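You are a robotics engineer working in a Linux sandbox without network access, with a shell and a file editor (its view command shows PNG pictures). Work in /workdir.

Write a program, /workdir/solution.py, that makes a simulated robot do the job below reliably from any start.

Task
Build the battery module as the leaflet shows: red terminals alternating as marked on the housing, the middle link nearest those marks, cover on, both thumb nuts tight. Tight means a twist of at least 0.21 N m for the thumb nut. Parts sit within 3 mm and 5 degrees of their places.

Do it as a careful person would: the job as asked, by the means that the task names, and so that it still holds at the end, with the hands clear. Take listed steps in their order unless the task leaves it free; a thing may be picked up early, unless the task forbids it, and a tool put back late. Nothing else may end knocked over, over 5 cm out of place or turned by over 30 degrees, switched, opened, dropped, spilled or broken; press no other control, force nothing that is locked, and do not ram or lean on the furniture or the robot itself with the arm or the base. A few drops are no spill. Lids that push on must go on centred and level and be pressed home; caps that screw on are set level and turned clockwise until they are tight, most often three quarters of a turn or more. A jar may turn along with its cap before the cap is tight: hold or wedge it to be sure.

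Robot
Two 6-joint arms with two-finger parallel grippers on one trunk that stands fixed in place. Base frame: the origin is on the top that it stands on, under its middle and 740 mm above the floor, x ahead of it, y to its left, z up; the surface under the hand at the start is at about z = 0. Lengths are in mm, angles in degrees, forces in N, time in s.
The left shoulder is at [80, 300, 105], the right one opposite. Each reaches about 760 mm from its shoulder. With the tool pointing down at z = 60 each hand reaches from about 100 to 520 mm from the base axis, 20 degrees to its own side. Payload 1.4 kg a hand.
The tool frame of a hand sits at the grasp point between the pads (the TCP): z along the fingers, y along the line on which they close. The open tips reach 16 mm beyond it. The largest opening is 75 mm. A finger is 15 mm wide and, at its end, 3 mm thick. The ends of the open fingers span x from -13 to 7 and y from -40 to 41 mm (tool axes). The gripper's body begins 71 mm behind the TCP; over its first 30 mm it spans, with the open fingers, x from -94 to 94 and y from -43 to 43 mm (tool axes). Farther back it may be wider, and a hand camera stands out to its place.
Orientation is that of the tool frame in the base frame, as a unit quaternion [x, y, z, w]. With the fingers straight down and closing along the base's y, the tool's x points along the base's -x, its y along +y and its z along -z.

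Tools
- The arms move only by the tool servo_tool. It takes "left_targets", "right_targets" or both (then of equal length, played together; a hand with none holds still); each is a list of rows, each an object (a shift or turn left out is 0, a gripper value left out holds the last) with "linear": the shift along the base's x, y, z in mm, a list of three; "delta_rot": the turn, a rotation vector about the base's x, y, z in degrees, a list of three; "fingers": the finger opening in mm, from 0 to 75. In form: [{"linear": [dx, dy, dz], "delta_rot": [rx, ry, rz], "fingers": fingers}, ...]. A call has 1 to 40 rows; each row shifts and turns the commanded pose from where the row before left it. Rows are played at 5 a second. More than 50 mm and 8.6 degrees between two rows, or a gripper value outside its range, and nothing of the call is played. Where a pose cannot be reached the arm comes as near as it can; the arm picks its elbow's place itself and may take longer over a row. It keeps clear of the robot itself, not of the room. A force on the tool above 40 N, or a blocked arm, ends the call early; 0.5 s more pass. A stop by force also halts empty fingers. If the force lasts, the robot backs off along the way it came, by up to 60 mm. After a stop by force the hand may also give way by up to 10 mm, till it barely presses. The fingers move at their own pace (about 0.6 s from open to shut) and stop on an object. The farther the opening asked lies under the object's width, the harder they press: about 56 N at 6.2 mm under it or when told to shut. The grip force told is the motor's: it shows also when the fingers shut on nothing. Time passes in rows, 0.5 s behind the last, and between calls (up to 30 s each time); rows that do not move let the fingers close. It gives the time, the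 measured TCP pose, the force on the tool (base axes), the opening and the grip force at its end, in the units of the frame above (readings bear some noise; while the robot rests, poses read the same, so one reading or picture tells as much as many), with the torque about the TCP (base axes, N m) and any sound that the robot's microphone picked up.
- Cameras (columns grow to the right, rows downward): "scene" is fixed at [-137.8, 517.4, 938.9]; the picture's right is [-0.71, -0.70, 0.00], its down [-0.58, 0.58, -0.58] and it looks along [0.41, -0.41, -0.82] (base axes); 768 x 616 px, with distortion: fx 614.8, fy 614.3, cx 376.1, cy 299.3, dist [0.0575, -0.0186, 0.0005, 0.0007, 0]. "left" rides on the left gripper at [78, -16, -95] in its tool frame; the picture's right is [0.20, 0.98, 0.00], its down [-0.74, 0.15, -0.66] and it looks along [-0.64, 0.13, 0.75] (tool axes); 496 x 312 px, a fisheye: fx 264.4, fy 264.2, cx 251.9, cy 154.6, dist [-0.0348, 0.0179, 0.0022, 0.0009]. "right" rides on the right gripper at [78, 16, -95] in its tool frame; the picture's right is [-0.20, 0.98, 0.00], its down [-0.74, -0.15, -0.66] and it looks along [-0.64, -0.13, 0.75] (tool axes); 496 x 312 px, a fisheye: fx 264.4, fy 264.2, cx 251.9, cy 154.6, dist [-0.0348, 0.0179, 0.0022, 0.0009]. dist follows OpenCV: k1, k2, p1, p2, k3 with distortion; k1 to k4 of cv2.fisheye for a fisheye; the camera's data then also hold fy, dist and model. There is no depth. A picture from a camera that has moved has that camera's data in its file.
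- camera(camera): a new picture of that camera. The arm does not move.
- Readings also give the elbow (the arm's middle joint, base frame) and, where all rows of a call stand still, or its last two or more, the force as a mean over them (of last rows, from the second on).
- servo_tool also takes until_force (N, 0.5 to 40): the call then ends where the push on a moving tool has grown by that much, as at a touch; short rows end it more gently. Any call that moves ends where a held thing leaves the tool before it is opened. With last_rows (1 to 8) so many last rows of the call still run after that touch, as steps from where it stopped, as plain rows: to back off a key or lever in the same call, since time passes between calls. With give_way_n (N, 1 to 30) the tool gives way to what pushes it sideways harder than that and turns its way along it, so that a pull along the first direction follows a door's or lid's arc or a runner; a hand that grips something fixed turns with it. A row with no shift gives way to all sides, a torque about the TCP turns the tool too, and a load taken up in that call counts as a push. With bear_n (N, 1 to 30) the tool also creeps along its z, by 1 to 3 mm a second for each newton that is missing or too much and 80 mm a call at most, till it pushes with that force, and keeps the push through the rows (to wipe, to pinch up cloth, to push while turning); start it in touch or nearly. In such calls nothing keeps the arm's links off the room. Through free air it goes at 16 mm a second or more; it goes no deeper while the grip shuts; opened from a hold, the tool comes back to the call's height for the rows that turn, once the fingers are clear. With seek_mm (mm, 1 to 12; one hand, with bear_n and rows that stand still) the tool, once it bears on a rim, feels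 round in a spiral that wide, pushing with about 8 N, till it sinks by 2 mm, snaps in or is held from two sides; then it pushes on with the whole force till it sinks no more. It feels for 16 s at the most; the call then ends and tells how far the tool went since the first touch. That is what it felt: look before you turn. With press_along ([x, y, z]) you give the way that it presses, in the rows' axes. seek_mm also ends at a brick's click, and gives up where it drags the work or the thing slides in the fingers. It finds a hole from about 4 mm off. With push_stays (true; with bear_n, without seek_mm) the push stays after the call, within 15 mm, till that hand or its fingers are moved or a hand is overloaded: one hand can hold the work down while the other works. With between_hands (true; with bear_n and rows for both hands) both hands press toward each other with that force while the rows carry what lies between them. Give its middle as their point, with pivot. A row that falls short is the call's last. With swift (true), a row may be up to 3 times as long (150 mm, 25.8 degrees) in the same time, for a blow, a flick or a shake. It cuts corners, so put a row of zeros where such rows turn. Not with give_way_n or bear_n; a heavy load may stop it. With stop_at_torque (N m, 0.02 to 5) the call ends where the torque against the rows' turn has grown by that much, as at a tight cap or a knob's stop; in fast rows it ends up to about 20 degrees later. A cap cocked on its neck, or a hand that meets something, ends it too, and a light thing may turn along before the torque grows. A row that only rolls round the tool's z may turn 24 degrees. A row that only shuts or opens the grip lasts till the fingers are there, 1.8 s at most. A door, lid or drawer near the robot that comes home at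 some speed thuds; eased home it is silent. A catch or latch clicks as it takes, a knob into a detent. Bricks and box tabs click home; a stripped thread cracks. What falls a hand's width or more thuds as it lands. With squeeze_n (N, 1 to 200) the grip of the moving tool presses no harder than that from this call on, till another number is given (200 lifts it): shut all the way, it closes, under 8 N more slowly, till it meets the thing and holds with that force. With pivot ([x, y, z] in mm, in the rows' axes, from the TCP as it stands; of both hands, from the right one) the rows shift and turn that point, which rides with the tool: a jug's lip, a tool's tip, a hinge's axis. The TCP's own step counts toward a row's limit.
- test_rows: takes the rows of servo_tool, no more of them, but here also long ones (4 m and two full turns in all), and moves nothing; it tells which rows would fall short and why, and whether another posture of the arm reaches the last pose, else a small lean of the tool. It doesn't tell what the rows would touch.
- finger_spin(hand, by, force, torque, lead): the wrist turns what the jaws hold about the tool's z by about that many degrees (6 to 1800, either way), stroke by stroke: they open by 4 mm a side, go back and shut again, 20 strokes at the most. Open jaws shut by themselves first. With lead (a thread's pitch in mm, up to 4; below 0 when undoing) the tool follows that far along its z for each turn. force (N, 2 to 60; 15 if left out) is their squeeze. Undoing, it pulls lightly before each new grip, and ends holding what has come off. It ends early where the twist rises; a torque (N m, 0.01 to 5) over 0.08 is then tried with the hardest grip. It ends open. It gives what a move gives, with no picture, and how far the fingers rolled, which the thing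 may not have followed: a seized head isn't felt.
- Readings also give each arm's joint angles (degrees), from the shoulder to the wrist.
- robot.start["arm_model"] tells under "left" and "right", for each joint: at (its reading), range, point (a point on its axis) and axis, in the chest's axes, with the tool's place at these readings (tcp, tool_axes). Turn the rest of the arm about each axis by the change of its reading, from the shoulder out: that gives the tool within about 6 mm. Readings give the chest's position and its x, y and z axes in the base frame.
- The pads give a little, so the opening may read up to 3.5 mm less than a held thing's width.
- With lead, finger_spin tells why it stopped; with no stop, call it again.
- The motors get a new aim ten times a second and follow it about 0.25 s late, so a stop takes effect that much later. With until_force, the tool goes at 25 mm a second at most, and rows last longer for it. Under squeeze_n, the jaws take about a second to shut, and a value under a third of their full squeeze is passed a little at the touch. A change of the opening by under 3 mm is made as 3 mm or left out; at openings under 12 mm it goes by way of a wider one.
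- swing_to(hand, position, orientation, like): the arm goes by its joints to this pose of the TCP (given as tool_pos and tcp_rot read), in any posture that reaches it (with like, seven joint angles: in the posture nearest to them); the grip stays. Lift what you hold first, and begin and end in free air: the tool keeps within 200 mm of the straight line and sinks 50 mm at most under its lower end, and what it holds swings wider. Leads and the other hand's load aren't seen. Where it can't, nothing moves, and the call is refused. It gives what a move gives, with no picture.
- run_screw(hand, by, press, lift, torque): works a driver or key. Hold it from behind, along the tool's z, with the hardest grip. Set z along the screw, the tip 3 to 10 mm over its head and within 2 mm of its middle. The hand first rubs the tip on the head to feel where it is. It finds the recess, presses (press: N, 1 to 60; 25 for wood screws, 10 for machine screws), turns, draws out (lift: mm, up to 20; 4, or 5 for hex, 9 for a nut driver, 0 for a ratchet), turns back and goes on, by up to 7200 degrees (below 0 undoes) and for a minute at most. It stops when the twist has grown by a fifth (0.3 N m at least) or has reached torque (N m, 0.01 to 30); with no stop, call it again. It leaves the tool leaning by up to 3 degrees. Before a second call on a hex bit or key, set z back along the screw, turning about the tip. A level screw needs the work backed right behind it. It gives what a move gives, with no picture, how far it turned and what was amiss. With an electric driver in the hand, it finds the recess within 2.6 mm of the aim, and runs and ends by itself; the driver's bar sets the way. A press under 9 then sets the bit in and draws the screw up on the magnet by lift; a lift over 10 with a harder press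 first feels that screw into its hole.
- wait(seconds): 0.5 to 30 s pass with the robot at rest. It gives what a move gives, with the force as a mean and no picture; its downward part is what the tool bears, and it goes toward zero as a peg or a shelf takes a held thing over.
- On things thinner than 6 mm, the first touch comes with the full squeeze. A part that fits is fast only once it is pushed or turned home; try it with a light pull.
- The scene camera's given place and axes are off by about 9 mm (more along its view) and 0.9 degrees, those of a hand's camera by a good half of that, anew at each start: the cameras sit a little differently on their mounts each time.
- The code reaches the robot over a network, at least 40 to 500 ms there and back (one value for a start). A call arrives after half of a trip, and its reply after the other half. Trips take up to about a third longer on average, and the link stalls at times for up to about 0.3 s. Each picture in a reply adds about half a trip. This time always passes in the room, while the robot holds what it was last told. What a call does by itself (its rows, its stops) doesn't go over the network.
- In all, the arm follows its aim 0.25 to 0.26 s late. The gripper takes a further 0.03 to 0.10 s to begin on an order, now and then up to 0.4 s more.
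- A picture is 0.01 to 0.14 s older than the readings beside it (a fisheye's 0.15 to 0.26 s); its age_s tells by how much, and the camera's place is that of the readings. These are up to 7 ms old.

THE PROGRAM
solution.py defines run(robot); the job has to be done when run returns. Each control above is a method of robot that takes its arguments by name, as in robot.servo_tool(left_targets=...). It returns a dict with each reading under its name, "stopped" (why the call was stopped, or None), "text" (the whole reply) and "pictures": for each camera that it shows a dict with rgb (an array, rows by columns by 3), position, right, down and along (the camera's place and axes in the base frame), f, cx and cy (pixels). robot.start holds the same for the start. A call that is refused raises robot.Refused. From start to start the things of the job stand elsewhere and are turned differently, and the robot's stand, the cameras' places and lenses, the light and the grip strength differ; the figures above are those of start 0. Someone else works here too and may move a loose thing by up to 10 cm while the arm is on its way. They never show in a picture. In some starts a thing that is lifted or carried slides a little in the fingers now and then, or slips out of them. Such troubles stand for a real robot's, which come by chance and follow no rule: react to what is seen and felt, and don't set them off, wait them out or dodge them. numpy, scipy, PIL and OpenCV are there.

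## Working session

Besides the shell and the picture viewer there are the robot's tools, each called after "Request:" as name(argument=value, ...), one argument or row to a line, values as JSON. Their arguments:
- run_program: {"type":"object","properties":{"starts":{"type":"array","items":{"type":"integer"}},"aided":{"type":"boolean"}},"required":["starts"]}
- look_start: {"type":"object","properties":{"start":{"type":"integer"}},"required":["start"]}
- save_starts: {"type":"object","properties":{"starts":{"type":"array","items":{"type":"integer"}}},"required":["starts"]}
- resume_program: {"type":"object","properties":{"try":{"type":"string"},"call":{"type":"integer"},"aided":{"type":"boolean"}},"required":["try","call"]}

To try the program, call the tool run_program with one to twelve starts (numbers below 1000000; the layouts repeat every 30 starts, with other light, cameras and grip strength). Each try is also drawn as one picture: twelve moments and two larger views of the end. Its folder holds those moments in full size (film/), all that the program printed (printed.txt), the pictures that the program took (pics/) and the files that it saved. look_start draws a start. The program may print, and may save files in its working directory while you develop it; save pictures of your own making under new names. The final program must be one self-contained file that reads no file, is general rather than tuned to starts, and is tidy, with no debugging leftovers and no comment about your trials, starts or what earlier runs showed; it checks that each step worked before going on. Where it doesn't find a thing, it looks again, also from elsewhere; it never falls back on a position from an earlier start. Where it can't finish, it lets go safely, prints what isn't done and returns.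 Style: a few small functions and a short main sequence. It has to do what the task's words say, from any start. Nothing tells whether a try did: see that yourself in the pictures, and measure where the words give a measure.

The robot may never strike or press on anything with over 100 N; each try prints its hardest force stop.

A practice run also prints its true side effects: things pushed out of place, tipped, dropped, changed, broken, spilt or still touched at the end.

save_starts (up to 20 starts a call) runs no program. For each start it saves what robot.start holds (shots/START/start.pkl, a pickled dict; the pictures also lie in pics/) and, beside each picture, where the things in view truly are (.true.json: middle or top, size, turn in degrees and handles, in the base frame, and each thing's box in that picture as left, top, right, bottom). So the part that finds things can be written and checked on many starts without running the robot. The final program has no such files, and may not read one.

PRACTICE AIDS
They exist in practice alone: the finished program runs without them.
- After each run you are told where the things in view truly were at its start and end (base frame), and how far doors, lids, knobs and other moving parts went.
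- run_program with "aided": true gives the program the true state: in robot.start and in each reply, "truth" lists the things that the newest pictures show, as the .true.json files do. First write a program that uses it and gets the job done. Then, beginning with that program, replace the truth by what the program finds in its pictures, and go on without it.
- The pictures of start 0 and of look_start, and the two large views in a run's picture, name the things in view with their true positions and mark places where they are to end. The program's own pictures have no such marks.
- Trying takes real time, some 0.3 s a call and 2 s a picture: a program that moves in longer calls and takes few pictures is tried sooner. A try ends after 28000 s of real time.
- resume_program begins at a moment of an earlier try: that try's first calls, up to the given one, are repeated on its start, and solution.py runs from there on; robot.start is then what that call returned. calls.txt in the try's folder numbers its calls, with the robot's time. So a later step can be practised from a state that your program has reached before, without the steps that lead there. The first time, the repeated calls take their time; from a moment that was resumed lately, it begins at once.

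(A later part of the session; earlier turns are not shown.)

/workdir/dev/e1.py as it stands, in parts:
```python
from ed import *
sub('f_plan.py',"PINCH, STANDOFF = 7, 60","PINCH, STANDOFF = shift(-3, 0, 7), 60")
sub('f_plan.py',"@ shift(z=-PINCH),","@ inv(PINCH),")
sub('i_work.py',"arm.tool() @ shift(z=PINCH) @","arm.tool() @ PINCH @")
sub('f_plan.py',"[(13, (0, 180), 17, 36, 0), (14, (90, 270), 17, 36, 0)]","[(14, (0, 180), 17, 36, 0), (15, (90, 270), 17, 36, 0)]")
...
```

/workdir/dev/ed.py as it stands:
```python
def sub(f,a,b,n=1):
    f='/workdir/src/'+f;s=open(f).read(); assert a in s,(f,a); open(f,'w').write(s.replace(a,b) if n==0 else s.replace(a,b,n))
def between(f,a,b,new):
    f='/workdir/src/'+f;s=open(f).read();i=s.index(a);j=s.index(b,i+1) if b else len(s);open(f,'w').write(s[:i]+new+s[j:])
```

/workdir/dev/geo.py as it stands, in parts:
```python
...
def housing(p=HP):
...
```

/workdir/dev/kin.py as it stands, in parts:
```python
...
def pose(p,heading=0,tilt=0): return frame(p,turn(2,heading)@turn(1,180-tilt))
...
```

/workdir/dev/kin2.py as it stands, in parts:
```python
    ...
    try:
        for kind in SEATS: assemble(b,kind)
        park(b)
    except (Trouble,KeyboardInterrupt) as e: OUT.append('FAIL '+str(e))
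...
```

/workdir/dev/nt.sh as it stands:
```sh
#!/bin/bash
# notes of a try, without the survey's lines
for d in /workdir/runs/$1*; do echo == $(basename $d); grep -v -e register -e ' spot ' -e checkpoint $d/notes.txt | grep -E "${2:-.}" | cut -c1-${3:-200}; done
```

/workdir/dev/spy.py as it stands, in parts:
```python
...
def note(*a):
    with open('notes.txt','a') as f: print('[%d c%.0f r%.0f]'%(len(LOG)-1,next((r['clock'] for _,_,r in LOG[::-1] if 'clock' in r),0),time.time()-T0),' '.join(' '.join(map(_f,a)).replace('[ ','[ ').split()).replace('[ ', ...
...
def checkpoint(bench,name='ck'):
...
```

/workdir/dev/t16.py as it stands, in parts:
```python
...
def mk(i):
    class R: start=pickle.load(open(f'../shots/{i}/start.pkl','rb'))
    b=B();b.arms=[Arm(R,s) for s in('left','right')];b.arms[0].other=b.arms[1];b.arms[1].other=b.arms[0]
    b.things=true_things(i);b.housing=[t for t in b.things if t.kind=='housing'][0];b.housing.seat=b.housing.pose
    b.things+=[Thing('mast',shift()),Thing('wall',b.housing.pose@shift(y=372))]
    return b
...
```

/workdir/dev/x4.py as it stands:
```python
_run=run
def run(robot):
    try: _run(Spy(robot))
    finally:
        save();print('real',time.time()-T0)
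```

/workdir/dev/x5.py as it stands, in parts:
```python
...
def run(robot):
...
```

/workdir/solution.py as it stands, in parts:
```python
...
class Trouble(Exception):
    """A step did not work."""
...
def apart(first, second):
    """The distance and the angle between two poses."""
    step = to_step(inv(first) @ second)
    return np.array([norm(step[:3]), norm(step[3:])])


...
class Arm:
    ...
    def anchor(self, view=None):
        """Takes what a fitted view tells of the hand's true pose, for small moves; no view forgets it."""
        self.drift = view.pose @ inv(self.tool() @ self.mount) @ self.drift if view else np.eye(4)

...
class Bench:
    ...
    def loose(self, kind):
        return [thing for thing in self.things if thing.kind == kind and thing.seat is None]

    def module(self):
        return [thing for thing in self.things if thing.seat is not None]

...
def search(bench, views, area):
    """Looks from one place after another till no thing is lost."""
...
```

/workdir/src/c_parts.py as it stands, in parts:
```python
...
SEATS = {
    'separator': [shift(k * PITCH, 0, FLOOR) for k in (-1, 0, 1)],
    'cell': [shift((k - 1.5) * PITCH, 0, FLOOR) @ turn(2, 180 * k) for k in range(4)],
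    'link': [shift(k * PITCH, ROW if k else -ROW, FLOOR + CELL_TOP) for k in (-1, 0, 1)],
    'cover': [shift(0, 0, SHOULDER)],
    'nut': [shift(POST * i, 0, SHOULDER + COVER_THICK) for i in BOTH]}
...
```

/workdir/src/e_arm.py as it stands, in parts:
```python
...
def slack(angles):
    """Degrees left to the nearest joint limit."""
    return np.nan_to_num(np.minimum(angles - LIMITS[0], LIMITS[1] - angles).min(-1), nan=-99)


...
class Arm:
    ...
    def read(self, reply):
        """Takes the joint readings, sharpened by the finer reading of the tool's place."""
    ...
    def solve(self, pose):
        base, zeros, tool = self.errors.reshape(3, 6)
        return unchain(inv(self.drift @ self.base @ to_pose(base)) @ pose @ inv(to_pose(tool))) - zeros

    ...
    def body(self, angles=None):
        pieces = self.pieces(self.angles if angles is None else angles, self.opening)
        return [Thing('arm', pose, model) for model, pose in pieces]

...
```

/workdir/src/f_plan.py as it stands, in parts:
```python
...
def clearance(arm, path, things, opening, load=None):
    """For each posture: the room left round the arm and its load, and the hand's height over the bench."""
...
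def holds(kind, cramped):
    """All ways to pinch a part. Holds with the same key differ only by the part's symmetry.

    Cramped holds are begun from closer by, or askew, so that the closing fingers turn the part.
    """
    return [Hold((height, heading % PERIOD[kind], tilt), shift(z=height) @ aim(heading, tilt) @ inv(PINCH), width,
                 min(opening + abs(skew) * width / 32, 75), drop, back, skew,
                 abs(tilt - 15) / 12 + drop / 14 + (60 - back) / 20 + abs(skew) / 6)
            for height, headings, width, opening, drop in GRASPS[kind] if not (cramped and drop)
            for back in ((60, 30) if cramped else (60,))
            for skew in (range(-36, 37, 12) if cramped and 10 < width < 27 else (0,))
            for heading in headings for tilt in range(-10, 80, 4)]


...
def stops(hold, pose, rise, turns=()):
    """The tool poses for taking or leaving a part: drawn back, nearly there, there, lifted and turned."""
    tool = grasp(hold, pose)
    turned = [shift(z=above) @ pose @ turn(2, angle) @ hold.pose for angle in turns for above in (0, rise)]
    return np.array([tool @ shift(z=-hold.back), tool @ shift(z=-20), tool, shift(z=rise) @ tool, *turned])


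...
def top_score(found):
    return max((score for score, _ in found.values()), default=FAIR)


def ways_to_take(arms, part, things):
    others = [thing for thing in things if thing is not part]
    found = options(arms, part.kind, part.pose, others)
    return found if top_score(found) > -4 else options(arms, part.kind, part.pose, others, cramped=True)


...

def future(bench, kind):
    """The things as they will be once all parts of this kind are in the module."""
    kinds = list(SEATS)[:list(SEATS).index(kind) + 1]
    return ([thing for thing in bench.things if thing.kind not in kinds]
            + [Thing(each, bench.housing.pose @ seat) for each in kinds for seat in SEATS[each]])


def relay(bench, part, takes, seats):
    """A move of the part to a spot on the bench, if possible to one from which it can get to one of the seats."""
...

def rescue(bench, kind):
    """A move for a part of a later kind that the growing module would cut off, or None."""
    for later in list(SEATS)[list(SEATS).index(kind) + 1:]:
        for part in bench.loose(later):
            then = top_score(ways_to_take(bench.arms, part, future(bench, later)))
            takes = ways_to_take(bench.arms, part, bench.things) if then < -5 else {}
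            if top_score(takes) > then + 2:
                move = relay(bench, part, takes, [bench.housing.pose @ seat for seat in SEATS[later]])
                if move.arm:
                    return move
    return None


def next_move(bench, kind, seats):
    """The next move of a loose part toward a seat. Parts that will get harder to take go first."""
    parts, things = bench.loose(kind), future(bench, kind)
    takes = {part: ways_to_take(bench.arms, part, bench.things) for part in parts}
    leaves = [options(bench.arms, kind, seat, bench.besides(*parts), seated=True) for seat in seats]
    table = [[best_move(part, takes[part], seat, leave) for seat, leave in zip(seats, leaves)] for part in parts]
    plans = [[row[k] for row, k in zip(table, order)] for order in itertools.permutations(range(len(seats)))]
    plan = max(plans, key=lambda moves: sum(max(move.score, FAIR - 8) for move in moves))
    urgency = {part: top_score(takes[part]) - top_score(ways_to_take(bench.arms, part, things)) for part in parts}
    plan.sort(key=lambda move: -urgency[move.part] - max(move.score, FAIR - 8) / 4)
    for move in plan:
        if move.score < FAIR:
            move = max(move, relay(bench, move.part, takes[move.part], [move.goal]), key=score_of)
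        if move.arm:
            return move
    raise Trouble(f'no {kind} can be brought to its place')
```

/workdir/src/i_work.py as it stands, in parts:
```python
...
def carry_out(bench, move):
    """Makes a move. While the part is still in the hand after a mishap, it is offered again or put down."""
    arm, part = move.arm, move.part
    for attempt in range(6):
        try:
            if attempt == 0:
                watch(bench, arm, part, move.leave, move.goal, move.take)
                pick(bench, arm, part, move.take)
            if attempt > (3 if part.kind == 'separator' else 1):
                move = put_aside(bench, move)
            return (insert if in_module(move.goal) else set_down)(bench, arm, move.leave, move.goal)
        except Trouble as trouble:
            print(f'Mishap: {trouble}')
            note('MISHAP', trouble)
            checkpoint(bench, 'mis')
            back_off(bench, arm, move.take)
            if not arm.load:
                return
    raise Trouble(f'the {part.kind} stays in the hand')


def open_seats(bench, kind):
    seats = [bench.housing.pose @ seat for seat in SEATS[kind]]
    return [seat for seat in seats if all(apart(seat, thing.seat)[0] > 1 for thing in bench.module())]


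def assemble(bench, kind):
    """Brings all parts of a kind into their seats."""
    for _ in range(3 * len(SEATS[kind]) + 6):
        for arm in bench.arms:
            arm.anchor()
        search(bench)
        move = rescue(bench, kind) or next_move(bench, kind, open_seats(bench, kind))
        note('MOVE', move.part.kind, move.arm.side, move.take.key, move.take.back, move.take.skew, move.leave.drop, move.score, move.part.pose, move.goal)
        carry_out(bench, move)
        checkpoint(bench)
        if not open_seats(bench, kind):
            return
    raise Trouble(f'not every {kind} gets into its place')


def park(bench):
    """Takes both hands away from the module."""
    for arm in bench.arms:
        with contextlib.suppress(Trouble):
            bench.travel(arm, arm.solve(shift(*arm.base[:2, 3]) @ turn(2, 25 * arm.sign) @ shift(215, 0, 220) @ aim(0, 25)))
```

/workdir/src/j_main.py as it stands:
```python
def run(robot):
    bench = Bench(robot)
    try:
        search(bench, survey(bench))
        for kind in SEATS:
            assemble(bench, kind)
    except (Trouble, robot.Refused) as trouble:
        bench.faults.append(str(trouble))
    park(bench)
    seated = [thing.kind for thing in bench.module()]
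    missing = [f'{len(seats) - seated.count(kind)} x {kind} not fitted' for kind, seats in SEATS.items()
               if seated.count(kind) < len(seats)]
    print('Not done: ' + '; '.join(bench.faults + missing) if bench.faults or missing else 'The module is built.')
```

```bash
cd /workdir/dev; export OMP_NUM_THREADS=1; cat > t32.py <<'E'
from t16 import *
b=mk(2);t=min(b.things,key=lambda t:norm(t.pose[:2,3]-(155,-299)))
th=[x for x in future(b,'link')];res=[]
for arm in b.arms:
    for h in holds('link',True):
        p=arm.solve(stops(h,t.pose,15));f=slack(p).min()
        if f>1:
            rs=[(clearance(arm,p,[o],h.opening)[0],o.kind) for o in th+arm.other.body()[:1]]
            r,k=min(rs,key=lambda x:x[0].min())
            res.append((round(float(r.min()),1),arm.side,h.key,h.back,h.skew,round(float(f),1),k,int(r.argmin())))
for s in 'left','right':
  for r in sorted([r for r in res if r[1]==s],reverse=True)[:8]: print(r)
f=ways_to_take(b.arms,t,th)
print([(a.side,k,h.back,h.skew,round(s,1)) for (a,k),(s,h) in sorted(f.items(),key=lambda x:-x[1][0])[:6]])
print(relay(b,t,f,[b.housing.pose@s for s in SEATS['link']][:1]).score)
E
python3 t32.py
```

```text
(-4.8, 'left', (15, 90, 50), 60, 36, 28.7, 'arm', 2)
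(-4.8, 'left', (15, 90, 50), 30, 36, 28.7, 'arm', 2)
(-8.9, 'left', (14, 0, 42), 60, -12, 45.5, 'arm', 2)
(-8.9, 'left', (14, 0, 42), 30, -12, 45.5, 'arm', 2)
(-9.5, 'left', (14, 0, 50), 60, -12, 60.3, 'arm', 2)
(-9.5, 'left', (14, 0, 50), 30, -12, 60.3, 'arm', 2)
(-9.5, 'left', (14, 0, 34), 60, -12, 20.5, 'arm', 2)
(-9.5, 'left', (14, 0, 34), 30, -12, 20.5, 'arm', 2)
(-7.5, 'right', (14, 0, -10), 60, 36, 12.3, 'cover', 2)
(-7.5, 'right', (14, 0, -10), 30, 36, 19.4, 'cover', 2)
(-9.5, 'right', (14, 0, -6), 60, 36, 12.7, 'cover', 3)
(-9.5, 'right', (14, 0, -6), 30, 36, 19.9, 'cover', 3)
(-11.0, 'right', (14, 0, -10), 60, 24, 12.0, 'cover', 3)
(-11.0, 'right', (14, 0, -10), 30, 24, 19.2, 'cover', 3)
(-12.4, 'right', (14, 0, -2), 60, 36, 13.0, 'cover', 1)
(-12.4, 'right', (14, 0, -2), 30, 36, 20.2, 'cover', 1)
[]
-inf
```

```bash
cd /workdir/dev; export OMP_NUM_THREADS=1; python3 - <<'E'
from ed import *
sub('f_plan.py',"for tilt in range(-10, 80, 4)]","for tilt in range(-38 if cramped else -10, 80, 4)]")
E
python3 t32.py
```

```text
(-4.8, 'left', (15, 90, 50), 60, 36, 28.7, 'arm', 2)
(-4.8, 'left', (15, 90, 50), 30, 36, 28.7, 'arm', 2)
(-8.9, 'left', (14, 0, 42), 60, -12, 45.5, 'arm', 2)
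(-8.9, 'left', (14, 0, 42), 30, -12, 45.5, 'arm', 2)
(-9.5, 'left', (14, 0, 50), 60, -12, 60.3, 'arm', 2)
(-9.5, 'left', (14, 0, 50), 30, -12, 60.3, 'arm', 2)
(-9.5, 'left', (14, 0, 34), 60, -12, 20.5, 'arm', 2)
(-9.5, 'left', (14, 0, 34), 30, -12, 20.5, 'arm', 2)
(4.5, 'right', (14, 0, -34), 60, 12, 8.4, 'cover', 2)
(4.5, 'right', (14, 0, -34), 30, 12, 15.4, 'cover', 2)
(3.0, 'right', (14, 0, -38), 60, 12, 7.5, 'cover', 2)
(3.0, 'right', (14, 0, -38), 30, 12, 14.4, 'cover', 2)
(2.4, 'right', (14, 0, -30), 60, 12, 9.2, 'cover', 3)
(2.4, 'right', (14, 0, -30), 30, 12, 16.3, 'cover', 3)
(0.3, 'right', (14, 0, -38), 60, 0, 8.6, 'cover', 3)
(0.3, 'right', (14, 0, -38), 30, 0, 15.6, 'cover', 3)
[('right', (14, 0, -30), 60, 12, np.float64(-9.2)), ('right', (14, 0, -34), 60, 12, np.float64(-9.4)), ('right', (14, 0, -38), 60, 12, np.float64(-9.8)), ('right', (14, 0, -18), 30, 24, np.float64(-19.4))]
-inf
```

```bash
cd /workdir/dev; export OMP_NUM_THREADS=1 OPENBLAS_NUM_THREADS=1; python3 - <<'E'
from ed import *
sub('f_plan.py',"range(-38 if cramped else -10, 80, 4)]","range(-38, 80, 4)]")
E
python3 t32.py | tail -2;  python3 - <<'E' > /tmp/prof.txt
import sys,cProfile,pstats
sys.argv=['x','2']
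cProfile.run(open('kin2.py').read(),'/tmp/p.out')
pstats.Stats('/tmp/p.out').sort_stats('cumtime').print_stats(28)
E
cut -c1-150 /tmp/prof.txt | head -50
```

```text
[('right', (14, 0, -30), 60, 12, np.float64(-9.2)), ('right', (14, 0, -34), 60, 12, np.float64(-9.4)), ('right', (14, 0, -38), 60, 12, np.float64(-9.8)), ('right', (14, 0, -18), 30, 24, np.float64(-19.4))]
-18.204728013053646
2 seR seR seR ceL ceR ceL ceR liR liR liR coR nuR nuL rows 2337 135s
Fri Dec 25 18:15:05 2026    /tmp/p.out

         76518916 function calls (76502947 primitive calls) in 135.149 seconds

   Ordered by: cumulative time
   List reduced from 2401 to 28 due to restriction <28>

   ncalls  tottime  percall  cumtime  percall filename:lineno(function)
    388/1    0.026    0.000  135.151  135.151 {built-in method builtins.exec}
        5    0.001    0.000  134.080   26.816 <string>:1537(assemble)
    41317    3.364    0.000  114.560    0.003 <string>:698(clearance)
      244    0.564    0.002  103.940    0.426 <string>:776(options)
      124    0.001    0.000   91.686    0.739 <string>:801(ways_to_take)
    41611   31.436    0.001   89.091    0.002 <string>:684(gap)
       13    0.001    0.000   66.592    5.122 <string>:866(rescue)
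       13    0.001    0.000   37.572    2.890 <string>:879(next_move)
       13    0.000    0.000   29.881    2.299 <string>:18(carry)
       13    0.000    0.000   29.881    2.299 <string>:1511(carry_out)
  1839693   24.225    0.000   25.029    0.000 <string>:57(carry)
   913758   17.975    0.000   17.975    0.000 {method 'reduce' of 'numpy.ufunc' objects}
       26    0.005    0.000   17.633    0.678 <string>:1478(watch)
       26    0.058    0.002   17.573    0.676 <string>:1069(face)
       41    0.001    0.000   14.881    0.363 <string>:1063(travel)
       41    0.014    0.000   14.857    0.362 <string>:715(route)
      494    0.031    0.000   14.806    0.030 <string>:717(judge)
   223107    3.741    0.000   14.134    0.000 <string>:127(distance)
    80956    0.526    0.000   14.095    0.000 <string>:564(pieces)
       13    0.000    0.000   13.726    1.056 <string>:1446(insert)
    82856    1.264    0.000   13.634    0.000 <string>:546(frames)
    82865    1.911    0.000   10.457    0.000 <string>:480(chain)
85541/84803    0.013    0.000    9.079    0.000 {built-in method builtins.min}
      410    0.001    0.000    9.066    0.022 <string>:731(<genexpr>)
   242493    8.969    0.000    8.969    0.000 {method 'reduceat' of 'numpy.ufunc' objects}
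   793675    0.316    0.000    8.863    0.000 {method 'min' of 'numpy.ndarray' objects}
```

```bash
cd /workdir/dev; export OMP_NUM_THREADS=1 OPENBLAS_NUM_THREADS=1; python3 - <<'E'
from ed import *
between('f_plan.py',"def rescue(","def next_move(",'''def rescue(bench, part):
    """A move for a part that the growing module would cut off, or None."""
    then = top_score(ways_to_take(bench.arms, part, future(bench, part.kind)))
    takes = ways_to_take(bench.arms, part, bench.things) if then < -5 else {}
    if top_score(takes) > then + 2:
        move = relay(bench, part, takes, open_seats(bench, part.kind))
        return move if move.arm else None
    return None


''')
sub('i_work.py','''def open_seats(bench, kind):
    seats = [bench.housing.pose @ seat for seat in SEATS[kind]]
    return [seat for seat in seats if all(apart(seat, thing.seat)[0] > 1 for thing in bench.module())]


''','')
sub('f_plan.py','def future(','''def open_seats(bench, kind):
    seats = [bench.housing.pose @ seat for seat in SEATS[kind]]
    return [seat for seat in seats if all(apart(seat, thing.seat)[0] > 1 for thing in bench.module())]


def future(''')
between('i_work.py',"def assemble(","def park(",'''def make_way(bench, kind):
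    """Shifts parts of later steps that would be hard to take once the parts of this kind are in."""
    for later in list(SEATS)[list(SEATS).index(kind) + 1:]:
        for part in bench.loose(later):
            if move := rescue(bench, part):
                carry_out(bench, move)
                search(bench)


def assemble(bench, kind):
    """Brings all parts of a kind into their seats."""
    for _ in range(3 * len(SEATS[kind]) + 6):
        carry_out(bench, next_move(bench, kind, open_seats(bench, kind)))
        search(bench)
        checkpoint(bench)
        if not open_seats(bench, kind):
            return
    raise Trouble(f'not every {kind} gets into its place')


''')
sub('i_work.py','''    arm, part = move.arm, move.part
    for attempt in range(6):''','''    arm, part = move.arm, move.part
    note('MOVE', move.part.kind, move.arm.side, move.take.key, move.take.back, move.take.skew, move.leave.drop, move.score, move.part.pose, move.goal)
    for attempt in range(6):''')
sub('f_plan.py','''    parts, things = bench.loose(kind), future(bench, kind)
''','''    parts, things = bench.loose(kind), future(bench, kind)
    for arm in bench.arms:
        arm.anchor()
''')
sub('j_main.py',"""        for kind in SEATS:
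""","""        checkpoint(bench)
        for kind in SEATS:
            make_way(bench, kind)
""")
E
sed -i 's/for kind in SEATS: assemble(b,kind)/for kind in SEATS: make_way(b,kind);assemble(b,kind)/' kin2.py
python3 build.py spy.py x4.py; python3 -c "
import ast;ast.parse(open('/workdir/solution.py').read())"; (nice -n 19 python3 kin2.py $(seq 30 59) > o1.txt 2>&1 &); sleep 100; cat o1.txt
```

```text
30 seR seR seL ceR ceL ceR >ceL ceL liL liL liR coL nuL nuL rows 2634 64s
```

Request:
run_program(
  starts=[42,44,32],
  aided=true,
)

```text
start 42: the program ran to its end; ended at 2208 s after 756 calls; force stops 0; side effects: none; picture: runs/019_start42/film.png
truly, at the start (base frame, mm): small cell middle [488.0, 163.0, 54.0], turned -107.0 degrees; small cell middle [130.0, 131.0, 54.0], turned 176.0 degrees; small cell middle [267.0, 369.0, 54.0], turned -94.0 degrees; small cell middle [274.0, 295.0, 54.0], turned -6.0 degrees; cell separator middle [470.0, -112.0, 55.0], turned -102.0 degrees; cell link middle [270.0, -188.0, 9.0], turned -124.0 degrees; cell separator middle [461.0, -153.0, 55.0], turned -102.0 degrees; cell link middle [363.0, -109.0, 9.0], turned -149.0 degrees; cell separator middle [452.0, -195.0, 55.0], turned -102.0 degrees; cell link middle [193.0, -208.0, 9.0], turned -23.0 degrees; module cover middle [256.0, 27.0, 13.0], turned -90.0 degrees; thumb nut middle [204.0, 401.0, 8.0], turned 3.0 degrees; thumb nut middle [168.0, -11.0, 8.0], turned 64.0 degrees; slotted holder middle [461.0, -153.0, 17.0], turned -102.0 degrees; module housing middle [373.0, 100.0, 77.0], turned -90.0 degrees; leaflet middle [643.0, 100.0, 133.0], turned -93.0 degrees
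truly, at the end (base frame, mm): small cell middle [373.0, 120.0, 70.0], turned 90.0 degrees; small cell middle [373.0, 44.0, 70.0], turned 90.0 degrees; small cell middle [373.0, 157.0, 70.0], turned -90.0 degrees; small cell middle [373.0, 81.0, 70.0], turned -90.0 degrees; cell separator middle [373.0, 138.0, 63.0], turned -90.0 degrees; cell link middle [390.0, 62.0, 123.0], turned -91.0 degrees; cell separator middle [373.0, 100.0, 63.0], turned -90.0 degrees; cell link middle [388.0, 139.0, 123.0], turned -89.0 degrees; cell separator middle [373.0, 63.0, 63.0], turned -90.0 degrees; cell link middle [357.0, 100.0, 123.0], turned -89.0 degrees; module cover middle [373.0, 99.0, 145.0], turned -90.0 degrees; thumb nut middle [373.0, 203.0, 145.0], turned -101.0 degrees; thumb nut middle [373.0, -3.0, 145.0], turned 141.0 degrees; module housing middle [373.0, 100.0, 77.0], turned -90.0 degrees; slotted holder middle [461.0, -153.0, 17.0], turned -102.0 degrees
Mishap: a move is out of reach
Mishap: the left arm finds no free way
Mishap: the cell is no longer where it was
Mishap: a move is out of reach
Mishap: a place is out of reach
Mishap: a move is out of reach
Mishap: the cell is no longer where it was
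Mishap: the link is no longer where it was
Nut tightened with 0.44 N m
Nut tightened with 0.41 N m
The module is built.
real 2190.5911571979523

start 44: the program ran to its end; ended at 1912 s after 654 calls; force stops 0; side effects: none; picture: runs/019_start44/film.png
truly, at the start (base frame, mm): small cell middle [442.0, 15.0, 54.0], turned 81.0 degrees; small cell middle [421.0, 214.0, 54.0], turned -90.0 degrees; small cell middle [339.0, 337.0, 54.0], turned -1.0 degrees; small cell middle [245.0, 314.0, 54.0], turned -15.0 degrees; cell separator middle [282.0, -218.0, 55.0], turned -58.0 degrees; cell link middle [194.0, -195.0, 9.0], turned 73.0 degrees; cell separator middle [304.0, -254.0, 55.0], turned -58.0 degrees; cell link middle [435.0, -60.0, 9.0], turned -122.0 degrees; cell separator middle [327.0, -289.0, 55.0], turned -58.0 degrees; cell link middle [285.0, -417.0, 9.0], turned 157.0 degrees; module cover middle [193.0, 3.0, 13.0], turned -90.0 degrees; thumb nut middle [251.0, 226.0, 8.0], turned 18.0 degrees; thumb nut middle [107.0, -34.0, 8.0], turned 39.0 degrees; slotted holder middle [304.0, -254.0, 17.0], turned -58.0 degrees; module housing middle [323.0, 0.0, 77.0], turned -90.0 degrees; leaflet middle [588.0, -23.0, 133.0], turned -89.0 degrees
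truly, at the end (base frame, mm): small cell middle [323.0, -57.0, 70.0], turned 90.0 degrees; small cell middle [323.0, -19.0, 70.0], turned -90.0 degrees; small cell middle [323.0, 57.0, 70.0], turned -90.0 degrees; small cell middle [323.0, 19.0, 70.0], turned 90.0 degrees; cell separator middle [323.0, -1.0, 63.0], turned -90.0 degrees; cell link middle [339.0, 38.0, 123.0], turned 90.0 degrees; cell separator middle [323.0, -38.0, 63.0], turned -90.0 degrees; cell link middle [307.0, 0.0, 123.0], turned -90.0 degrees; cell separator middle [323.0, 38.0, 63.0], turned -90.0 degrees; cell link middle [339.0, -38.0, 123.0], turned -90.0 degrees; module cover middle [324.0, -1.0, 145.0], turned -90.0 degrees; thumb nut middle [323.0, 103.0, 145.0], turned 61.0 degrees; thumb nut middle [323.0, -103.0, 145.0], turned 25.0 degrees; slotted holder middle [304.0, -254.0, 17.0], turned -58.0 degrees; module housing middle [323.0, 0.0, 77.0], turned -90.0 degrees
Nut tightened with 0.44 N m
Nut tightened with 0.49 N m
The module is built.
real 1966.954921245575

start 32: the program ran to its end; ended at 1505 s after 512 calls; force stops 0; side effects: mod nut0 is still touched; picture: runs/019_start32/film.png
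truly, at the start (base frame, mm): small cell middle [364.0, 250.0, 54.0], turned -27.0 degrees; small cell middle [154.0, 180.0, 54.0], turned -57.0 degrees; small cell middle [272.0, 76.0, 54.0], turned 123.0 degrees; small cell middle [468.0, -17.0, 54.0], turned 83.0 degrees; cell separator middle [444.0, -316.0, 55.0], turned -75.0 degrees; cell link middle [155.0, -299.0, 9.0], turned -75.0 degrees; cell separator middle [455.0, -357.0, 55.0], turned -75.0 degrees; cell link middle [358.0, -339.0, 9.0], turned -44.0 degrees; cell separator middle [466.0, -397.0, 55.0], turned -75.0 degrees; cell link middle [345.0, -411.0, 9.0], turned 33.0 degrees; module cover middle [156.0, -77.0, 13.0], turned 127.0 degrees; thumb nut middle [436.0, 169.0, 8.0], turned 150.0 degrees; thumb nut middle [265.0, -260.0, 8.0], turned 177.0 degrees; slotted holder middle [455.0, -357.0, 17.0], turned -75.0 degrees; module housing middle [373.0, -100.0, 77.0], turned -90.0 degrees; leaflet middle [638.0, -73.0, 133.0], turned -90.0 degrees
truly, at the end (base frame, mm): small cell middle [374.0, -43.0, 70.0], turned -90.0 degrees; small cell middle [373.0, -119.0, 70.0], turned -90.0 degrees; small cell middle [373.0, -157.0, 70.0], turned 90.0 degrees; small cell middle [373.0, -82.0, 70.0], turned 90.0 degrees; cell separator middle [374.0, -138.0, 63.0], turned -90.0 degrees; cell link middle [388.0, -62.0, 123.0], turned -91.0 degrees; cell separator middle [373.0, -100.0, 63.0], turned -90.0 degrees; cell link middle [389.0, -138.0, 123.0], turned -89.0 degrees; cell separator middle [373.0, -62.0, 63.0], turned -90.0 degrees; cell link middle [356.0, -100.0, 123.0], turned 91.0 degrees; module cover middle [374.0, -100.0, 145.0], turned 90.0 degrees; thumb nut middle [551.0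, 195.0, 268.0], turned 150.0 degrees; thumb nut middle [373.0, -203.0, 145.0], turned -119.0 degrees; leaflet middle [638.0, -73.0, 133.0], turned -90.0 degrees; module housing middle [373.0, -100.0, 77.0], turned -90.0 degrees
Mishap: the link is no longer where it was
Nut tightened with 0.45 N m
Mishap: a move fell short
Mishap: a move fell short
Mishap: a move is out of reach
Mishap: a move is out of reach
Mishap: a move is out of reach
Mishap: a move is out of reach
Mishap: a move is out of reach
Not done: the nut stays in the hand; 1 x nut not fitted
real 1509.7046718597412
```

```bash
cd /workdir; cat dev/o1.txt; dev/nt.sh 019_start42 'MOVE|MISHAP|locate|placed|gripped|tap ' 170 | cut -c1-170
```

```text
30 seR seR seL ceR ceL ceR >ceL ceL liL liL liR coL nuL nuL rows 2634 64s
31 seL seL seL ceL ceL ceL >ceL ceL liL liL liL >coL coL nuL nuL rows 2774 65s
32 seR seR seR ceR ceR ceL ceL liR liR liR coR nuR nuL rows 2407 90s
33 seR seR seR ceL ceR ceL >ceL ceR liR liL liR coL nuR nuL rows 2681 55s
34 seR seR seR ceR ceL ceL >ceL ceR liR liL liR coL nuR nuL rows 2588 60s
35 seR seR seR ceR ceL ceL ceR liR liR liR coR nuR nuL rows 2548 72s
36 seL seL seL ceL ceL >ceL ceL >ceL ceL liL liL liR coL nuL nuL rows 2935 79s
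37 seL seL seL ceL ceL ceL >ceL ceL liL liL liL coR nuL nuL rows 2568 125s
38 seR seR [the left arm finds no place to look from] seR [the left arm finds no place to look from] seR [the left arm finds no place to look from] seR [the left arm finds no place to look from] FAIL  rows 229 191s
39 seL seL seL ceL ceL >ceL ceL >ceL ceL liL liL liL coL nuL nuL rows 2891 73s
40 seR seR seR ceR ceR ceR ceR liR liR liL coR nuR nuR rows 2509 69s
41 seR seR seR ceR ceL ceL ceL liR liR liL coR [the right arm finds no free way] [the right arm finds no free way] [the right arm finds no free way] [the right arm finds no free way] FAIL  rows 2138 111s
42 seR seR seL ceR ceL ceR ceL liL liL liL coL nuL nuR rows 2520 66s
43 seR seR seR ceL ceL ceR ceR liR liR liR coR nuR nuL rows 2395 75s
44 seR seR seR ceR ceL ceL >ceL ceL liR liR liL coR nuR nuL rows 2572 88s
45 seR seR seR ceR ceL ceR >ceL ceL liL liR liR coL nuL nuR rows 2807 68s
46 seR seR seR ceL ceL ceL >ceL ceL liL liL liL coL nuL nuR rows 2583 69s
47 seR seR seL ceL ceL ceL >ceL ceL liL liR liL coL nuL nuR rows 2598 65s
48 seR seR seR ceR ceR ceL ceL liL liR >liR liR coR nuR nuL rows 2617 69s
49 seR seR seR ceR ceL ceR ceL liR liR liR coR nuR nuR rows 2475 58s
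50 seR seR seR ceL ceR >ceL ceL >ceL ceR liR liR liR coL nuL nuR rows 2718 61s
51 seR seL seR ceL ceL ceL ceL liL liL liL coL nuL nuL rows 2507 80s
52 seR seR seR ceL ceR ceL >ceL ceL liR liR liL coR nuR nuL rows 2552 77s
53 seL seL seR ceL ceR ceL ceL liL liL liL coL nuL nuL rows 2446 121s
54 seR seR seR ceR ceR ceR >ceL ceR liR liR liR coR nuR nuL rows 2660 58s
55 seR seR seR ceL ceL ceL ceL liL liL liL coL nuL nuL rows 2472 72s
56 seR seR seR ceL ceR ceL ceR liL liL liR coL nuR nuL rows 2401 61s
57 seR seR seR ceL ceL ceL >ceL ceR liL liR liR coL nuL nuR rows 2562 65s
58 seR seR seR ceL ceL ceL ceL liL liL liR coL nuL nuR rows 2389 60s
59 seL seL seL ceL ceL >ceL ceL >ceL >ceL ceL liL liL liL coL nuL nuL rows 2940 66s
== 019_start42
[29 c62 r86] MOVE separator right (72,90,30) 60 0 0 -4.73 [447.6 -198.9 8 0 0 -103.6] [373.5 60.6 16 0 0 -91.5]
[33 c79 r98] locate separator 0.86 175 [-0.6 -0.9 0 0 0 -0.1] [0 0.1 0 0.3 0.1 0.3]
[35 c84 r101] locate separator 0.89 219 [-0.7 -0.1 0 0 0 0 ] [0 0 0 0.1 0 0 ]
[38 c92 r106] gripped 3.00 51.40 [0 -0.7 -1.1 0.1 0 0.1]
[46 c116 r131] tap 0 [0.2 0.2 43.9 0.1 0 -0.1] [0 0 0 0 0 -0.]
[49 c127 r142] tap 1 [0.4 1 45.5 0.1 0.1 -0.1] [0 0 0 0 0 -0.]
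[54 c145 r160] tap 2 [-1.3 -0.6 42.1 -0.2 -0.2 0 ] [0 0 0 0 0 -0.]
[60 c157 r172] placed 0.80 [0.3 -0.2 0 0.3 -0.3 -0.1]
[60 c157 r173] MOVE separator right (72,90,38) 60 0 0 -6.01 [456.7 -156.6 8 0 0 -103.7] [374.5 98.9 16 0 0 -91.5]
[63 c165 r178] locate separator 0.85 151 [0.5 0.2 0 0 0 -0.1] [0 0.3 0 0.1 0 0.4]
[65 c170 r182] locate separator 0.80 180 [-1.1 0.1 0 0 0 0.1] [0 0.1 0.1 0.3 0 0 ]
[68 c178 r187] gripped 3.00 50.90 [-1.7 0.4 0.4 0 -0.2 0.1]
[77 c205 r216] tap 0 [0.1 0.3 42.1 -0.1 -0.2 0 ] [0 0 0 0 0 0.]
[83 c216 r230] placed 0.81 [0.5 0.2 0 0.2 -0.2 -0.3]
[83 c216 r230] MOVE separator left (72,90,42) 60 0 0 -6.16 [467.1 -115.3 8 0 0 -103.8] [375.5 137.2 16 0 0 -91.5]
[87 c239 r251] locate separator 0.76 88 [-2.1 24 0 0 0 -0.9] [-0.6 4.1 -0.8 -0.6 -0.1 -0.2]
[89 c244 r255] locate separator 0.74 121 [2.7 -6.8 0 0 0 -0.3] [0.4 -3 0.7 0.3 0.1 0.2]
[95 c264 r267] gripped 3.00 51.40 [-6.1 -0.8 -5.4 0.5 -0.6 -0.7]
[95 c264 r267] MISHAP a move is out of reach
[107 c296 r309] tap 0 [-0.2 0.5 44.5 0.2 0 -0.1] [0 0 0 0 0 -0.]
[113 c307 r323] placed 0.79 [0.4 0.3 0.3 0.1 0.1 0 ]
[113 c307 r328] MOVE cell left (89,90,26) 60 0 17 -7.80 [277.4 372.9 0 0 0 -95.1] [376 156.3 16 0 0 -91.5]
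[116 c319 r335] locate cell 0.64 85 [4.2 -0.6 0 0 0 0.1] [0.1 -0.6 0.3 0.1 -0.1 -0.2]
[118 c324 r338] locate cell 0.54 103 [-1.1 0.9 0 0 0 -0.7] [0 -0.1 0.1 0 0.1 0.3]
[121 c332 r343] gripped 25.80 50.90 [0 -0.7 -0.5 -0.1 0.3 0.1]
[122 c334 r355] MISHAP the left arm finds no free way
[139 c378 r399] tap 0 [0.3 0.2 44 0.1 0 -0.2] [0 0 0 0 0 0.]
[145 c389 r410] placed 0.68 [0.8 -0.3 0.1 -0.2 -0.2 0 ]
[145 c389 r412] MOVE cell left (85,180,30) 60 0 0 -9.21 [131 137.7 0 0 0 174.2] [373 41.5 16 0 0 88.5]
[149 c401 r420] locate cell 0.71 140 [-3.3 -1.7 0 0 0 0.1] [0 0.3 -0.1 0.1 0 0 ]
[152 c410 r426] locate cell 0.74 152 [1 1.3 0 0 0 0.5] [-0.1 0.5 -0.2 0.3 0 0 ]
[155 c418 r431] gripped 55.70 51.00 [-0.7 -0.7 -0.6 0 -0.1 0.1]
[176 c474 r493] tap 0 [-0.3 -0.4 44.7 -0.2 0 -0.1] [0 0 0 0 0 0.]
[182 c486 r506] placed 0.61 [0.7 -0.1 -0.3 0.2 0.1 -0.4]
[182 c486 r507] MOVE cell left (85,180,34) 60 0 0 -9.02 [277.4 372.8 0 0 0 -95.1] [375 118 16 0 0 88.5]
[186 c501 r518] locate cell 0.02 126 [12.3 -4.9 0 0 0 0.6] [0 -0.2 -0.1 0 0 0 ]
[186 c501 r518] MISHAP the cell is no longer where it was
[197 c523 r537] MOVE cell right (89,90,54) 60 0 17 -12.49 [279.7 296.8 0 0 0 -7.4] [374 79.8 16 0 0 -91.5]
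[201 c537 r545] locate cell 0.48 42 [3 -3.7 0 0 0 -0.5] [0.1 0.4 0 0 0 -0.1]
[204 c545 r550] locate cell 0.65 49 [3.8 3.7 0 0 0 -10.5] [0.3 1.3 0.2 -0.1 0 0 ]
[210 c565 r560] gripped 25.50 50.60 [-10.5 0.3 -6.3 0 -1.4 -0.1]
[224 c607 r599] MISHAP a move is out of reach
[225 c609 r600] MISHAP a place is out of reach
[239 c651 r642] MISHAP a move is out of reach
[244 c659 r647] MOVE cell right (85,180,42) 60 0 0 -7.97 [235.9 -396.5 1.8 -0.4 -2 -165.3] [374 79.8 16 0 0 -91.5]
[249 c676 r657] locate cell 0.62 109 [1.8 -4.2 0.1 0 0 -2 ] [0 -0.5 0.2 0.1 -0.1 -0.6]
[252 c684 r661] locate cell 0.65 129 [-0.4 0.8 0 0 0 0.4] [0.1 0.5 -0.1 0.1 -0.1 -0.7]
[255 c693 r666] gripped 55.70 50.90 [-0.2 0.7 0.6 -0.2 -0.1 0.1]
[275 c754 r732] tap 0 [-0.3 -0.7 43.7 -0.1 0 0.1] [0 0 0 0 0 0.]
[281 c765 r746] placed 0.61 [0.1 0.3 -0.2 -0.3 0.3 -0.8]
[281 c765 r746] MOVE cell left (89,90,14) 60 0 0 -11.33 [280.5 297.1 0 0 0 -7.2] [394.4 498.2 0 0 0 -129.5]
[286 c787 r762] locate cell 0.02 145 [16.9 6.8 0 0 0 -11.4] [0 -0.1 0 0 0 0 ]
[286 c787 r762] MISHAP the cell is no longer where it was
[306 c832 r802] MOVE cell left (89,90,14) 60 0 0 -11.31 [492 162.1 0 0 0 -100.7] [394.8 491.8 0 0 0 -145.1]
[310 c848 r814] locate cell 0.56 155 [5 0.5 0 0 0 -8.6] [0 -0.6 0.4 0.1 0.1 0.1]
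[312 c853 r817] locate cell 0.54 192 [-0.7 -0.8 0 0 0 0.1] [0 -0.9 0.8 0.2 0.1 0.1]
[315 c862 r822] gripped 25.80 50.90 [-0.4 -0.4 -2.5 0.1 -0.1 0.1]
[329 c901 r862] MOVE cell left (85,180,34) 60 0 0 -7.31 [394.8 491.8 0 0 0 -145.1] [375 118 16 0 0 88.5]
[333 c910 r869] locate cell 0.73 129 [2 5.7 0 0 0 -0.2] [0.2 -1.9 0.6 0.2 0.1 0.1]
[335 c915 r872] locate cell 0.66 152 [0.3 -0.4 0 0 0 -0.3] [-0.1 0.5 -0.1 0.4 0 0 ]
[338 c924 r877] gripped 55.70 51.00 [-0.8 0.5 -0.2 -0.1 -0.1 -0.2]
[358 c977 r939] tap 0 [0.8 0.1 42.9 0 -0.3 0 ] [0 0 0 0 0 -0.]
[364 c989 r953] placed 0.65 [0.8 0.1 0.1 -0.1 -0.3 -0.3]
[364 c989 r957] MOVE link left (15,90,18) 60 0 0 -6.07 [358.5 -110.6 0 0 0 28.8] [391.5 136.8 114 0 0 88.5]
[369 c1014 r973] locate link 0.59 90 [-1.3 -0.5 0 0 0 0.1] [0.1 -1.6 1.1 0.2 0 0 ]
[372 c1022 r979] locate link 0.07 110 [-1.2 11.5 0 0 0 -5.6] [-0.1 1 -0.5 -0.1 0 0 ]
[372 c1022 r979] MISHAP the link is no longer where it was
[380 c1048 r998] MOVE link left (15,90,18) 60 0 0 -6.01 [301.7 -119.1 0 0 0 25.8] [391.5 136.8 114 0 0 88.5]
[384 c1066 r1011] locate link 0.65 92 [-0.3 -0.4 0 0 0 -0.5] [0.2 -2.4 1.6 0.3 0 0 ]
[386 c1071 r1014] locate link 0.72 107 [0.8 0.2 0 0 0 0.1] [0 -0.2 0.2 0.1 0 0.1]
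[389 c1079 r1019] gripped 17.00 51.10 [0.3 -0.2 -1.2 -0.1 -0.1 0.1]
[397 c1104 r1045] tap 0 [0.7 0.1 15.1 0.2 0 0 ] [0.4 0 0 0 0 0 ]
[403 c1114 r1059] placed 0.56 [0.7 0.5 0.2 -1.4 -0.9 1.4]
[403 c1114 r1060] MOVE link left (14,0,26) 60 0 0 -6.08 [184.8 -206.2 0 0 0 154.5] [358.5 99.3 114 0 0 88.5]
[408 c1139 r1078] locate link 0.66 57 [-6.9 -4.2 0 0 0 1.4] [0 -0.4 0.2 0 0 0 ]
[411 c1148 r1084] locate link 0.65 68 [5.8 2.2 0 0 0 -1.7] [0.2 -2.5 1.3 0.2 0 0 ]
[414 c1156 r1089] gripped 16.10 50.70 [-0.8 0.2 0.9 -0.1 -0.1 -0.1]
[433 c1216 r1157] tap 0 [0.3 0.8 14.8 0.2 0.1 0.5] [0.2 -0.1 0 0 0 0.5]
[439 c1227 r1170] placed 0.54 [-0.8 0.5 1.5 0.1 0.4 0.1]
[439 c1227 r1171] MOVE link left (15,90,22) 60 0 0 -6.45 [263.4 -188.1 0 0 0 55 ] [389.5 60.2 114 0 0 88.5]
[443 c1246 r1184] locate link 0.55 92 [3.3 -0.8 0 0 0 0.1] [0.2 -2 1.2 0.3 0.1 0.1]
[445 c1250 r1187] locate link 0.72 103 [-2.3 1.9 0 0 0 0.1] [0.1 -0.8 0.5 0.2 0.1 0.1]
[451 c1270 r1197] gripped 17.00 51.10 [-0.4 -0.2 -0.2 0.1 -0.1 0.1]
[457 c1286 r1214] tap 0 [-0.4 -1.1 14.8 -0.4 -0.1 -0.2] [-0.1 -0.8 0 0 0 -0.4]
[463 c1298 r1230] placed 0.52 [0.7 -0.6 0.4 -0.5 -0.8 0.4]
[463 c1298 r1233] MOVE cover left (19,90,22) 60 0 0 -3.89 [255.5 28.1 0 0 0 -91.6] [374.5 98.9 132.5 0 0 -91.5]
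[467 c1311 r1240] locate cover 0.53 210 [-0.7 2.7 0 0 0 0.1] [0 -0.1 0.1 0.1 0 0 ]
[469 c1316 r1244] locate cover 0.54 224 [0 0 0 0 0 0.] [0 -0.1 0 0.1 0 0 ]
[472 c1324 r1249] gripped 59.30 51.00 [-0.8 -0.8 -1.4 0.1 -0.2 0 ]
[482 c1352 r1277] tap 0 [0.1 0.1 21.4 0 -0.1 0 ] [0 0 0 0 0 -0.]
[488 c1363 r1289] placed 0.57 [0.7 -0.1 -0.2 0.9 -0.2 0.1]
[488 c1363 r1293] MOVE nut left (15,0,18) 60 0 0 -5.44 [213.3 405.4 0 0 0 2.1] [377.2 201.4 137.5 0 0 -61.5]
[491 c1376 r1301] locate nut 0.56 40 [0.6 -0.2 0 0 0 8.9] [0.2 -1.4 0.9 0.2 0 0 ]
[493 c1381 r1305] locate nut 0.59 46 [0.5 -0.2 0 0 0 4.8] [0 0.3 -0.2 0 0 0 ]
[496 c1389 r1309] gripped 26.90 50.80 [0.4 0 -0.4 0 0 0 ]
[503 c1411 r1331] tap 0 [0.2 0 16.4 0.1 0 0 ] [0 0 0 0 0 -0.]
[505 c1418 r1338] tap 1 [1.5 0.8 16.3 0.1 0 -0.1] [0 0 0 0 0 -0.]
[507 c1426 r1347] tap 2 [-0.9 0.7 15.5 0 0.1 0.2] [0 0 0 0 0 -0.]
[609 c1734 r1665] placed 0.67 [-1.3 0.6 -0.3 -0.2 -1 -0.2]
[609 c1734 r1669] MOVE nut left (15,0,30) 60 0 0 -6.46 [165.4 -6.4 0 0 0 -2.6] [371.8 -3.6 137.5 0 0 103.5]
[614 c1760 r1684] locate nut 0.53 37 [-1.2 -2.1 0 0 0 -0.2] [0 -0.4 0.1 0 0 0 ]
[616 c1764 r1687] locate nut 0.60 46 [1.4 1.7 0 0 0 0.7] [0.1 -0.9 0.4 0.1 0 0.1]
[620 c1776 r1695] gripped 26.50 51.30 [1.5 -0.6 0.9 0.1 0.2 0.2]
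[629 c1808 r1732] tap 0 [0.2 -0.1 16.8 -0.1 0.1 0 ] [0 0 0 0 0 -0.]
[634 c1826 r1751] tap 1 [-0.6 -0.4 15 0 -0.3 -0.1] [0 0 0 0 0 -0.]
[637 c1837 r1763] tap 2 [1.1 0.2 16.4 0 0.1 0 ] [0 0 0 0 0 -0.]
[641 c1852 r1778] tap 3 [-0.7 1.1 15.1 0 0 0 ] [0 0 0 0 0 -0.]
[754 c2197 r2185] placed 0.62 [-0.3 1.4 -0.3 1.5 -0.8 0.2]
```

```bash
cd /workdir; dev/nt.sh 019_start32 'MOVE|MISHAP|locate|placed|gripped|tap ' 170 | tail -50; tail -12 runs/019_start32/calls.txt | cut -c1-300
```

```text
[231 c646 r632] placed 0.67 [-0.6 0.5 0.1 0.2 0.4 -0.2]
[231 c646 r640] MOVE link right (15,90,18) 60 0 0 -5.60 [328.2 -408.8 0 0 0 31.2] [348.4 -98 114 0 0 88.7]
[234 c661 r648] locate link 0.02 90 [-21.3 -4.5 0 0 0 -19.3] [0 0.1 0 0 0 0 ]
[234 c661 r648] MISHAP the link is no longer where it was
[239 c669 r658] MOVE link right (15,90,18) 60 0 0 -5.63 [250.2 -378 0 0 0 41.8] [348.4 -98 114 0 0 88.7]
[242 c680 r665] locate link 0.63 90 [0.7 1.6 0 0 0 0.9] [-0.1 -1.2 0.8 0.2 0 0 ]
[244 c684 r668] locate link 0.76 105 [0.4 0.4 0 0 0 -0.2] [0 0.3 -0.2 0.1 0 0 ]
[247 c693 r673] gripped 16.90 53.10 [-0.3 0.1 -0.1 0.2 0 -0.1]
[262 c736 r718] tap 0 [-0.7 0.8 14.7 0.1 0.1 0.5] [0 -0.2 0 0 0 0.6]
[268 c746 r731] placed 0.53 [0.8 -0.1 0.3 -0.2 -0.7 1.1]
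[268 c746 r735] MOVE link right (15,90,18) 60 0 0 -6.13 [344.1 -338.5 0 0 0 134.8] [379.5 -137.1 114 0 0 88.7]
[271 c760 r744] locate link 0.67 90 [3.3 -1 0 0 0 0.3] [0 -0.6 0.4 0.1 0 -0.1]
[273 c764 r748] locate link 0.75 107 [-1.8 1.4 0 0 0 -0.4] [0 -0.2 0.2 0.1 -0.1 -0.1]
[276 c773 r753] gripped 16.90 53.20 [-1 -1 -1.5 0.2 -0.4 -0.2]
[285 c801 r783] tap 0 [0.7 -0.2 15 0 0 -0.3] [0.4 0.1 0 0 0 -0.4]
[291 c811 r798] placed 0.60 [0.7 -0.2 0.1 -0.4 -0.4 0.3]
[291 c811 r809] MOVE link right (14,0,-34) 60 12 0 -18.41 [140.5 -294 0 0 0 102.9] [381.2 -60.5 114 0 0 88.7]
[295 c838 r825] locate link 0.69 84 [2 -0.3 0 0 0 0.3] [0.1 -0.1 0.9 -0.1 0.1 0 ]
[297 c843 r828] locate link 0.71 96 [-0.3 -0.5 0 0 0 -0.3] [0.1 -0.1 0.6 0.1 0.1 0 ]
[300 c851 r832] gripped 16.00 53.10 [0.4 0.2 0.1 0 0.2 -0.1]
[308 c876 r858] tap 0 [-0.8 0.9 12.2 0.4 0.2 -1.3] [-0.5 0 0 0 0 -1.3]
[314 c887 r874] placed 0.57 [-0.3 1.5 0.1 0.8 1.4 -0.4]
[314 c887 r877] MOVE cover right (19,90,22) 60 0 0 -4.14 [147.2 -69.9 0 0 0 126.1] [364.4 -98.4 132.5 0 0 88.7]
[318 c904 r888] locate cover 0.57 206 [-0.1 -2 0 0 0 0 ] [0 0.4 -0.2 0.1 0 0.1]
[320 c908 r891] locate cover 0.60 223 [0 0.5 0 0 0 -0.3] [0 0 0 0.1 0 0 ]
[324 c920 r897] gripped 59.40 53.00 [-0.2 -1.2 -1.3 0.1 -0.2 0.1]
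[333 c949 r930] tap 0 [-0.7 0.9 21.5 0.1 0.2 0 ] [0 0 0 0 0 0.]
[339 c959 r944] placed 0.63 [-0.4 -0.8 0.6 -0.2 -0.3 -0.1]
[339 c959 r948] MOVE nut right (15,0,22) 60 0 0 -5.55 [251.7 -256.8 0 0 0 1.6] [362 -200.9 137.5 0 0 88.7]
[344 c982 r962] locate nut 0.53 37 [-0.2 1.6 0 0 0 -4.5] [-0.1 -1 0.6 0.1 0 0 ]
[346 c986 r966] locate nut 0.54 47 [0.5 -0.4 0 0 0 -3.4] [0 0 0 0 0 0.]
[349 c995 r970] gripped 26.30 52.70 [0.6 -1.1 0.4 0.2 0.1 0.1]
[357 c1020 r1001] tap 0 [-0.3 -0.1 16.3 -0.2 0.4 -0.2] [0 0 0 0 0 -0.]
[359 c1028 r1010] tap 1 [0.6 -0.3 15.4 -0.1 -0.1 -0.1] [0 0 0 0 0 -0.]
[363 c1042 r1028] tap 2 [0.6 0.7 17.1 -0.1 0 0 ] [0 0 0 0 0 -0.]
[366 c1053 r1041] tap 3 [-1.8 0.5 14.8 0.2 0.1 0 ] [0 0 0 0 0 -0.]
[483 c1427 r1447] placed 0.69 [-1.5 -0.1 -0.1 -0.2 -0.3 0.1]
[483 c1427 r1449] MOVE nut right (15,0,34) 60 0 0 -7.28 [432.7 171.7 0 0 0 1 ] [366.7 4.1 137.5 0 0 43.7]
[487 c1443 r1461] locate nut 0.59 39 [-1.3 -2 0 0 0 -14 ] [-0.2 -1.8 0.6 0.2 0 0 ]
[488 c1445 r1462] MISHAP a move fell short
[491 c1449 r1466] MOVE nut right (15,0,34) 60 0 0 -7.20 [431.4 169.7 0 0 0 -13 ] [366.7 4.1 137.5 0 0 28.7]
[494 c1456 r1473] locate nut 0.55 40 [0.8 0.2 0 0 0 6.7] [-0.2 -1.5 0.6 0.2 0 0 ]
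[498 c1469 r1480] locate nut 0.68 44 [0.9 -1.9 0 0 0 -1.9] [-0.1 -1.1 0.4 0.1 0 0 ]
[503 c1485 r1489] gripped 26.60 52.70 [-1 -1.3 -2.6 0.1 -0.3 0.1]
[505 c1490 r1493] MISHAP a move fell short
[506 c1491 r1494] MISHAP a move is out of reach
[507 c1492 r1496] MISHAP a move is out of reach
[508 c1493 r1498] MISHAP a move is out of reach
[509 c1495 r1499] MISHAP a move is out of reach
[510 c1496 r1501] MISHAP a move is out of reach
501 1480.1 s servo_tool
502 1483.4 s servo_tool
503 1484.8 s servo_tool
504 1486.5 s servo_tool
505 1490.0 s servo_tool
506 1490.8 s servo_tool
507 1491.9 s servo_tool
508 1493.4 s servo_tool
509 1494.9 s servo_tool
510 1496.5 s servo_tool
511 1497.6 s servo_tool
512 1504.8 s servo_tool
```

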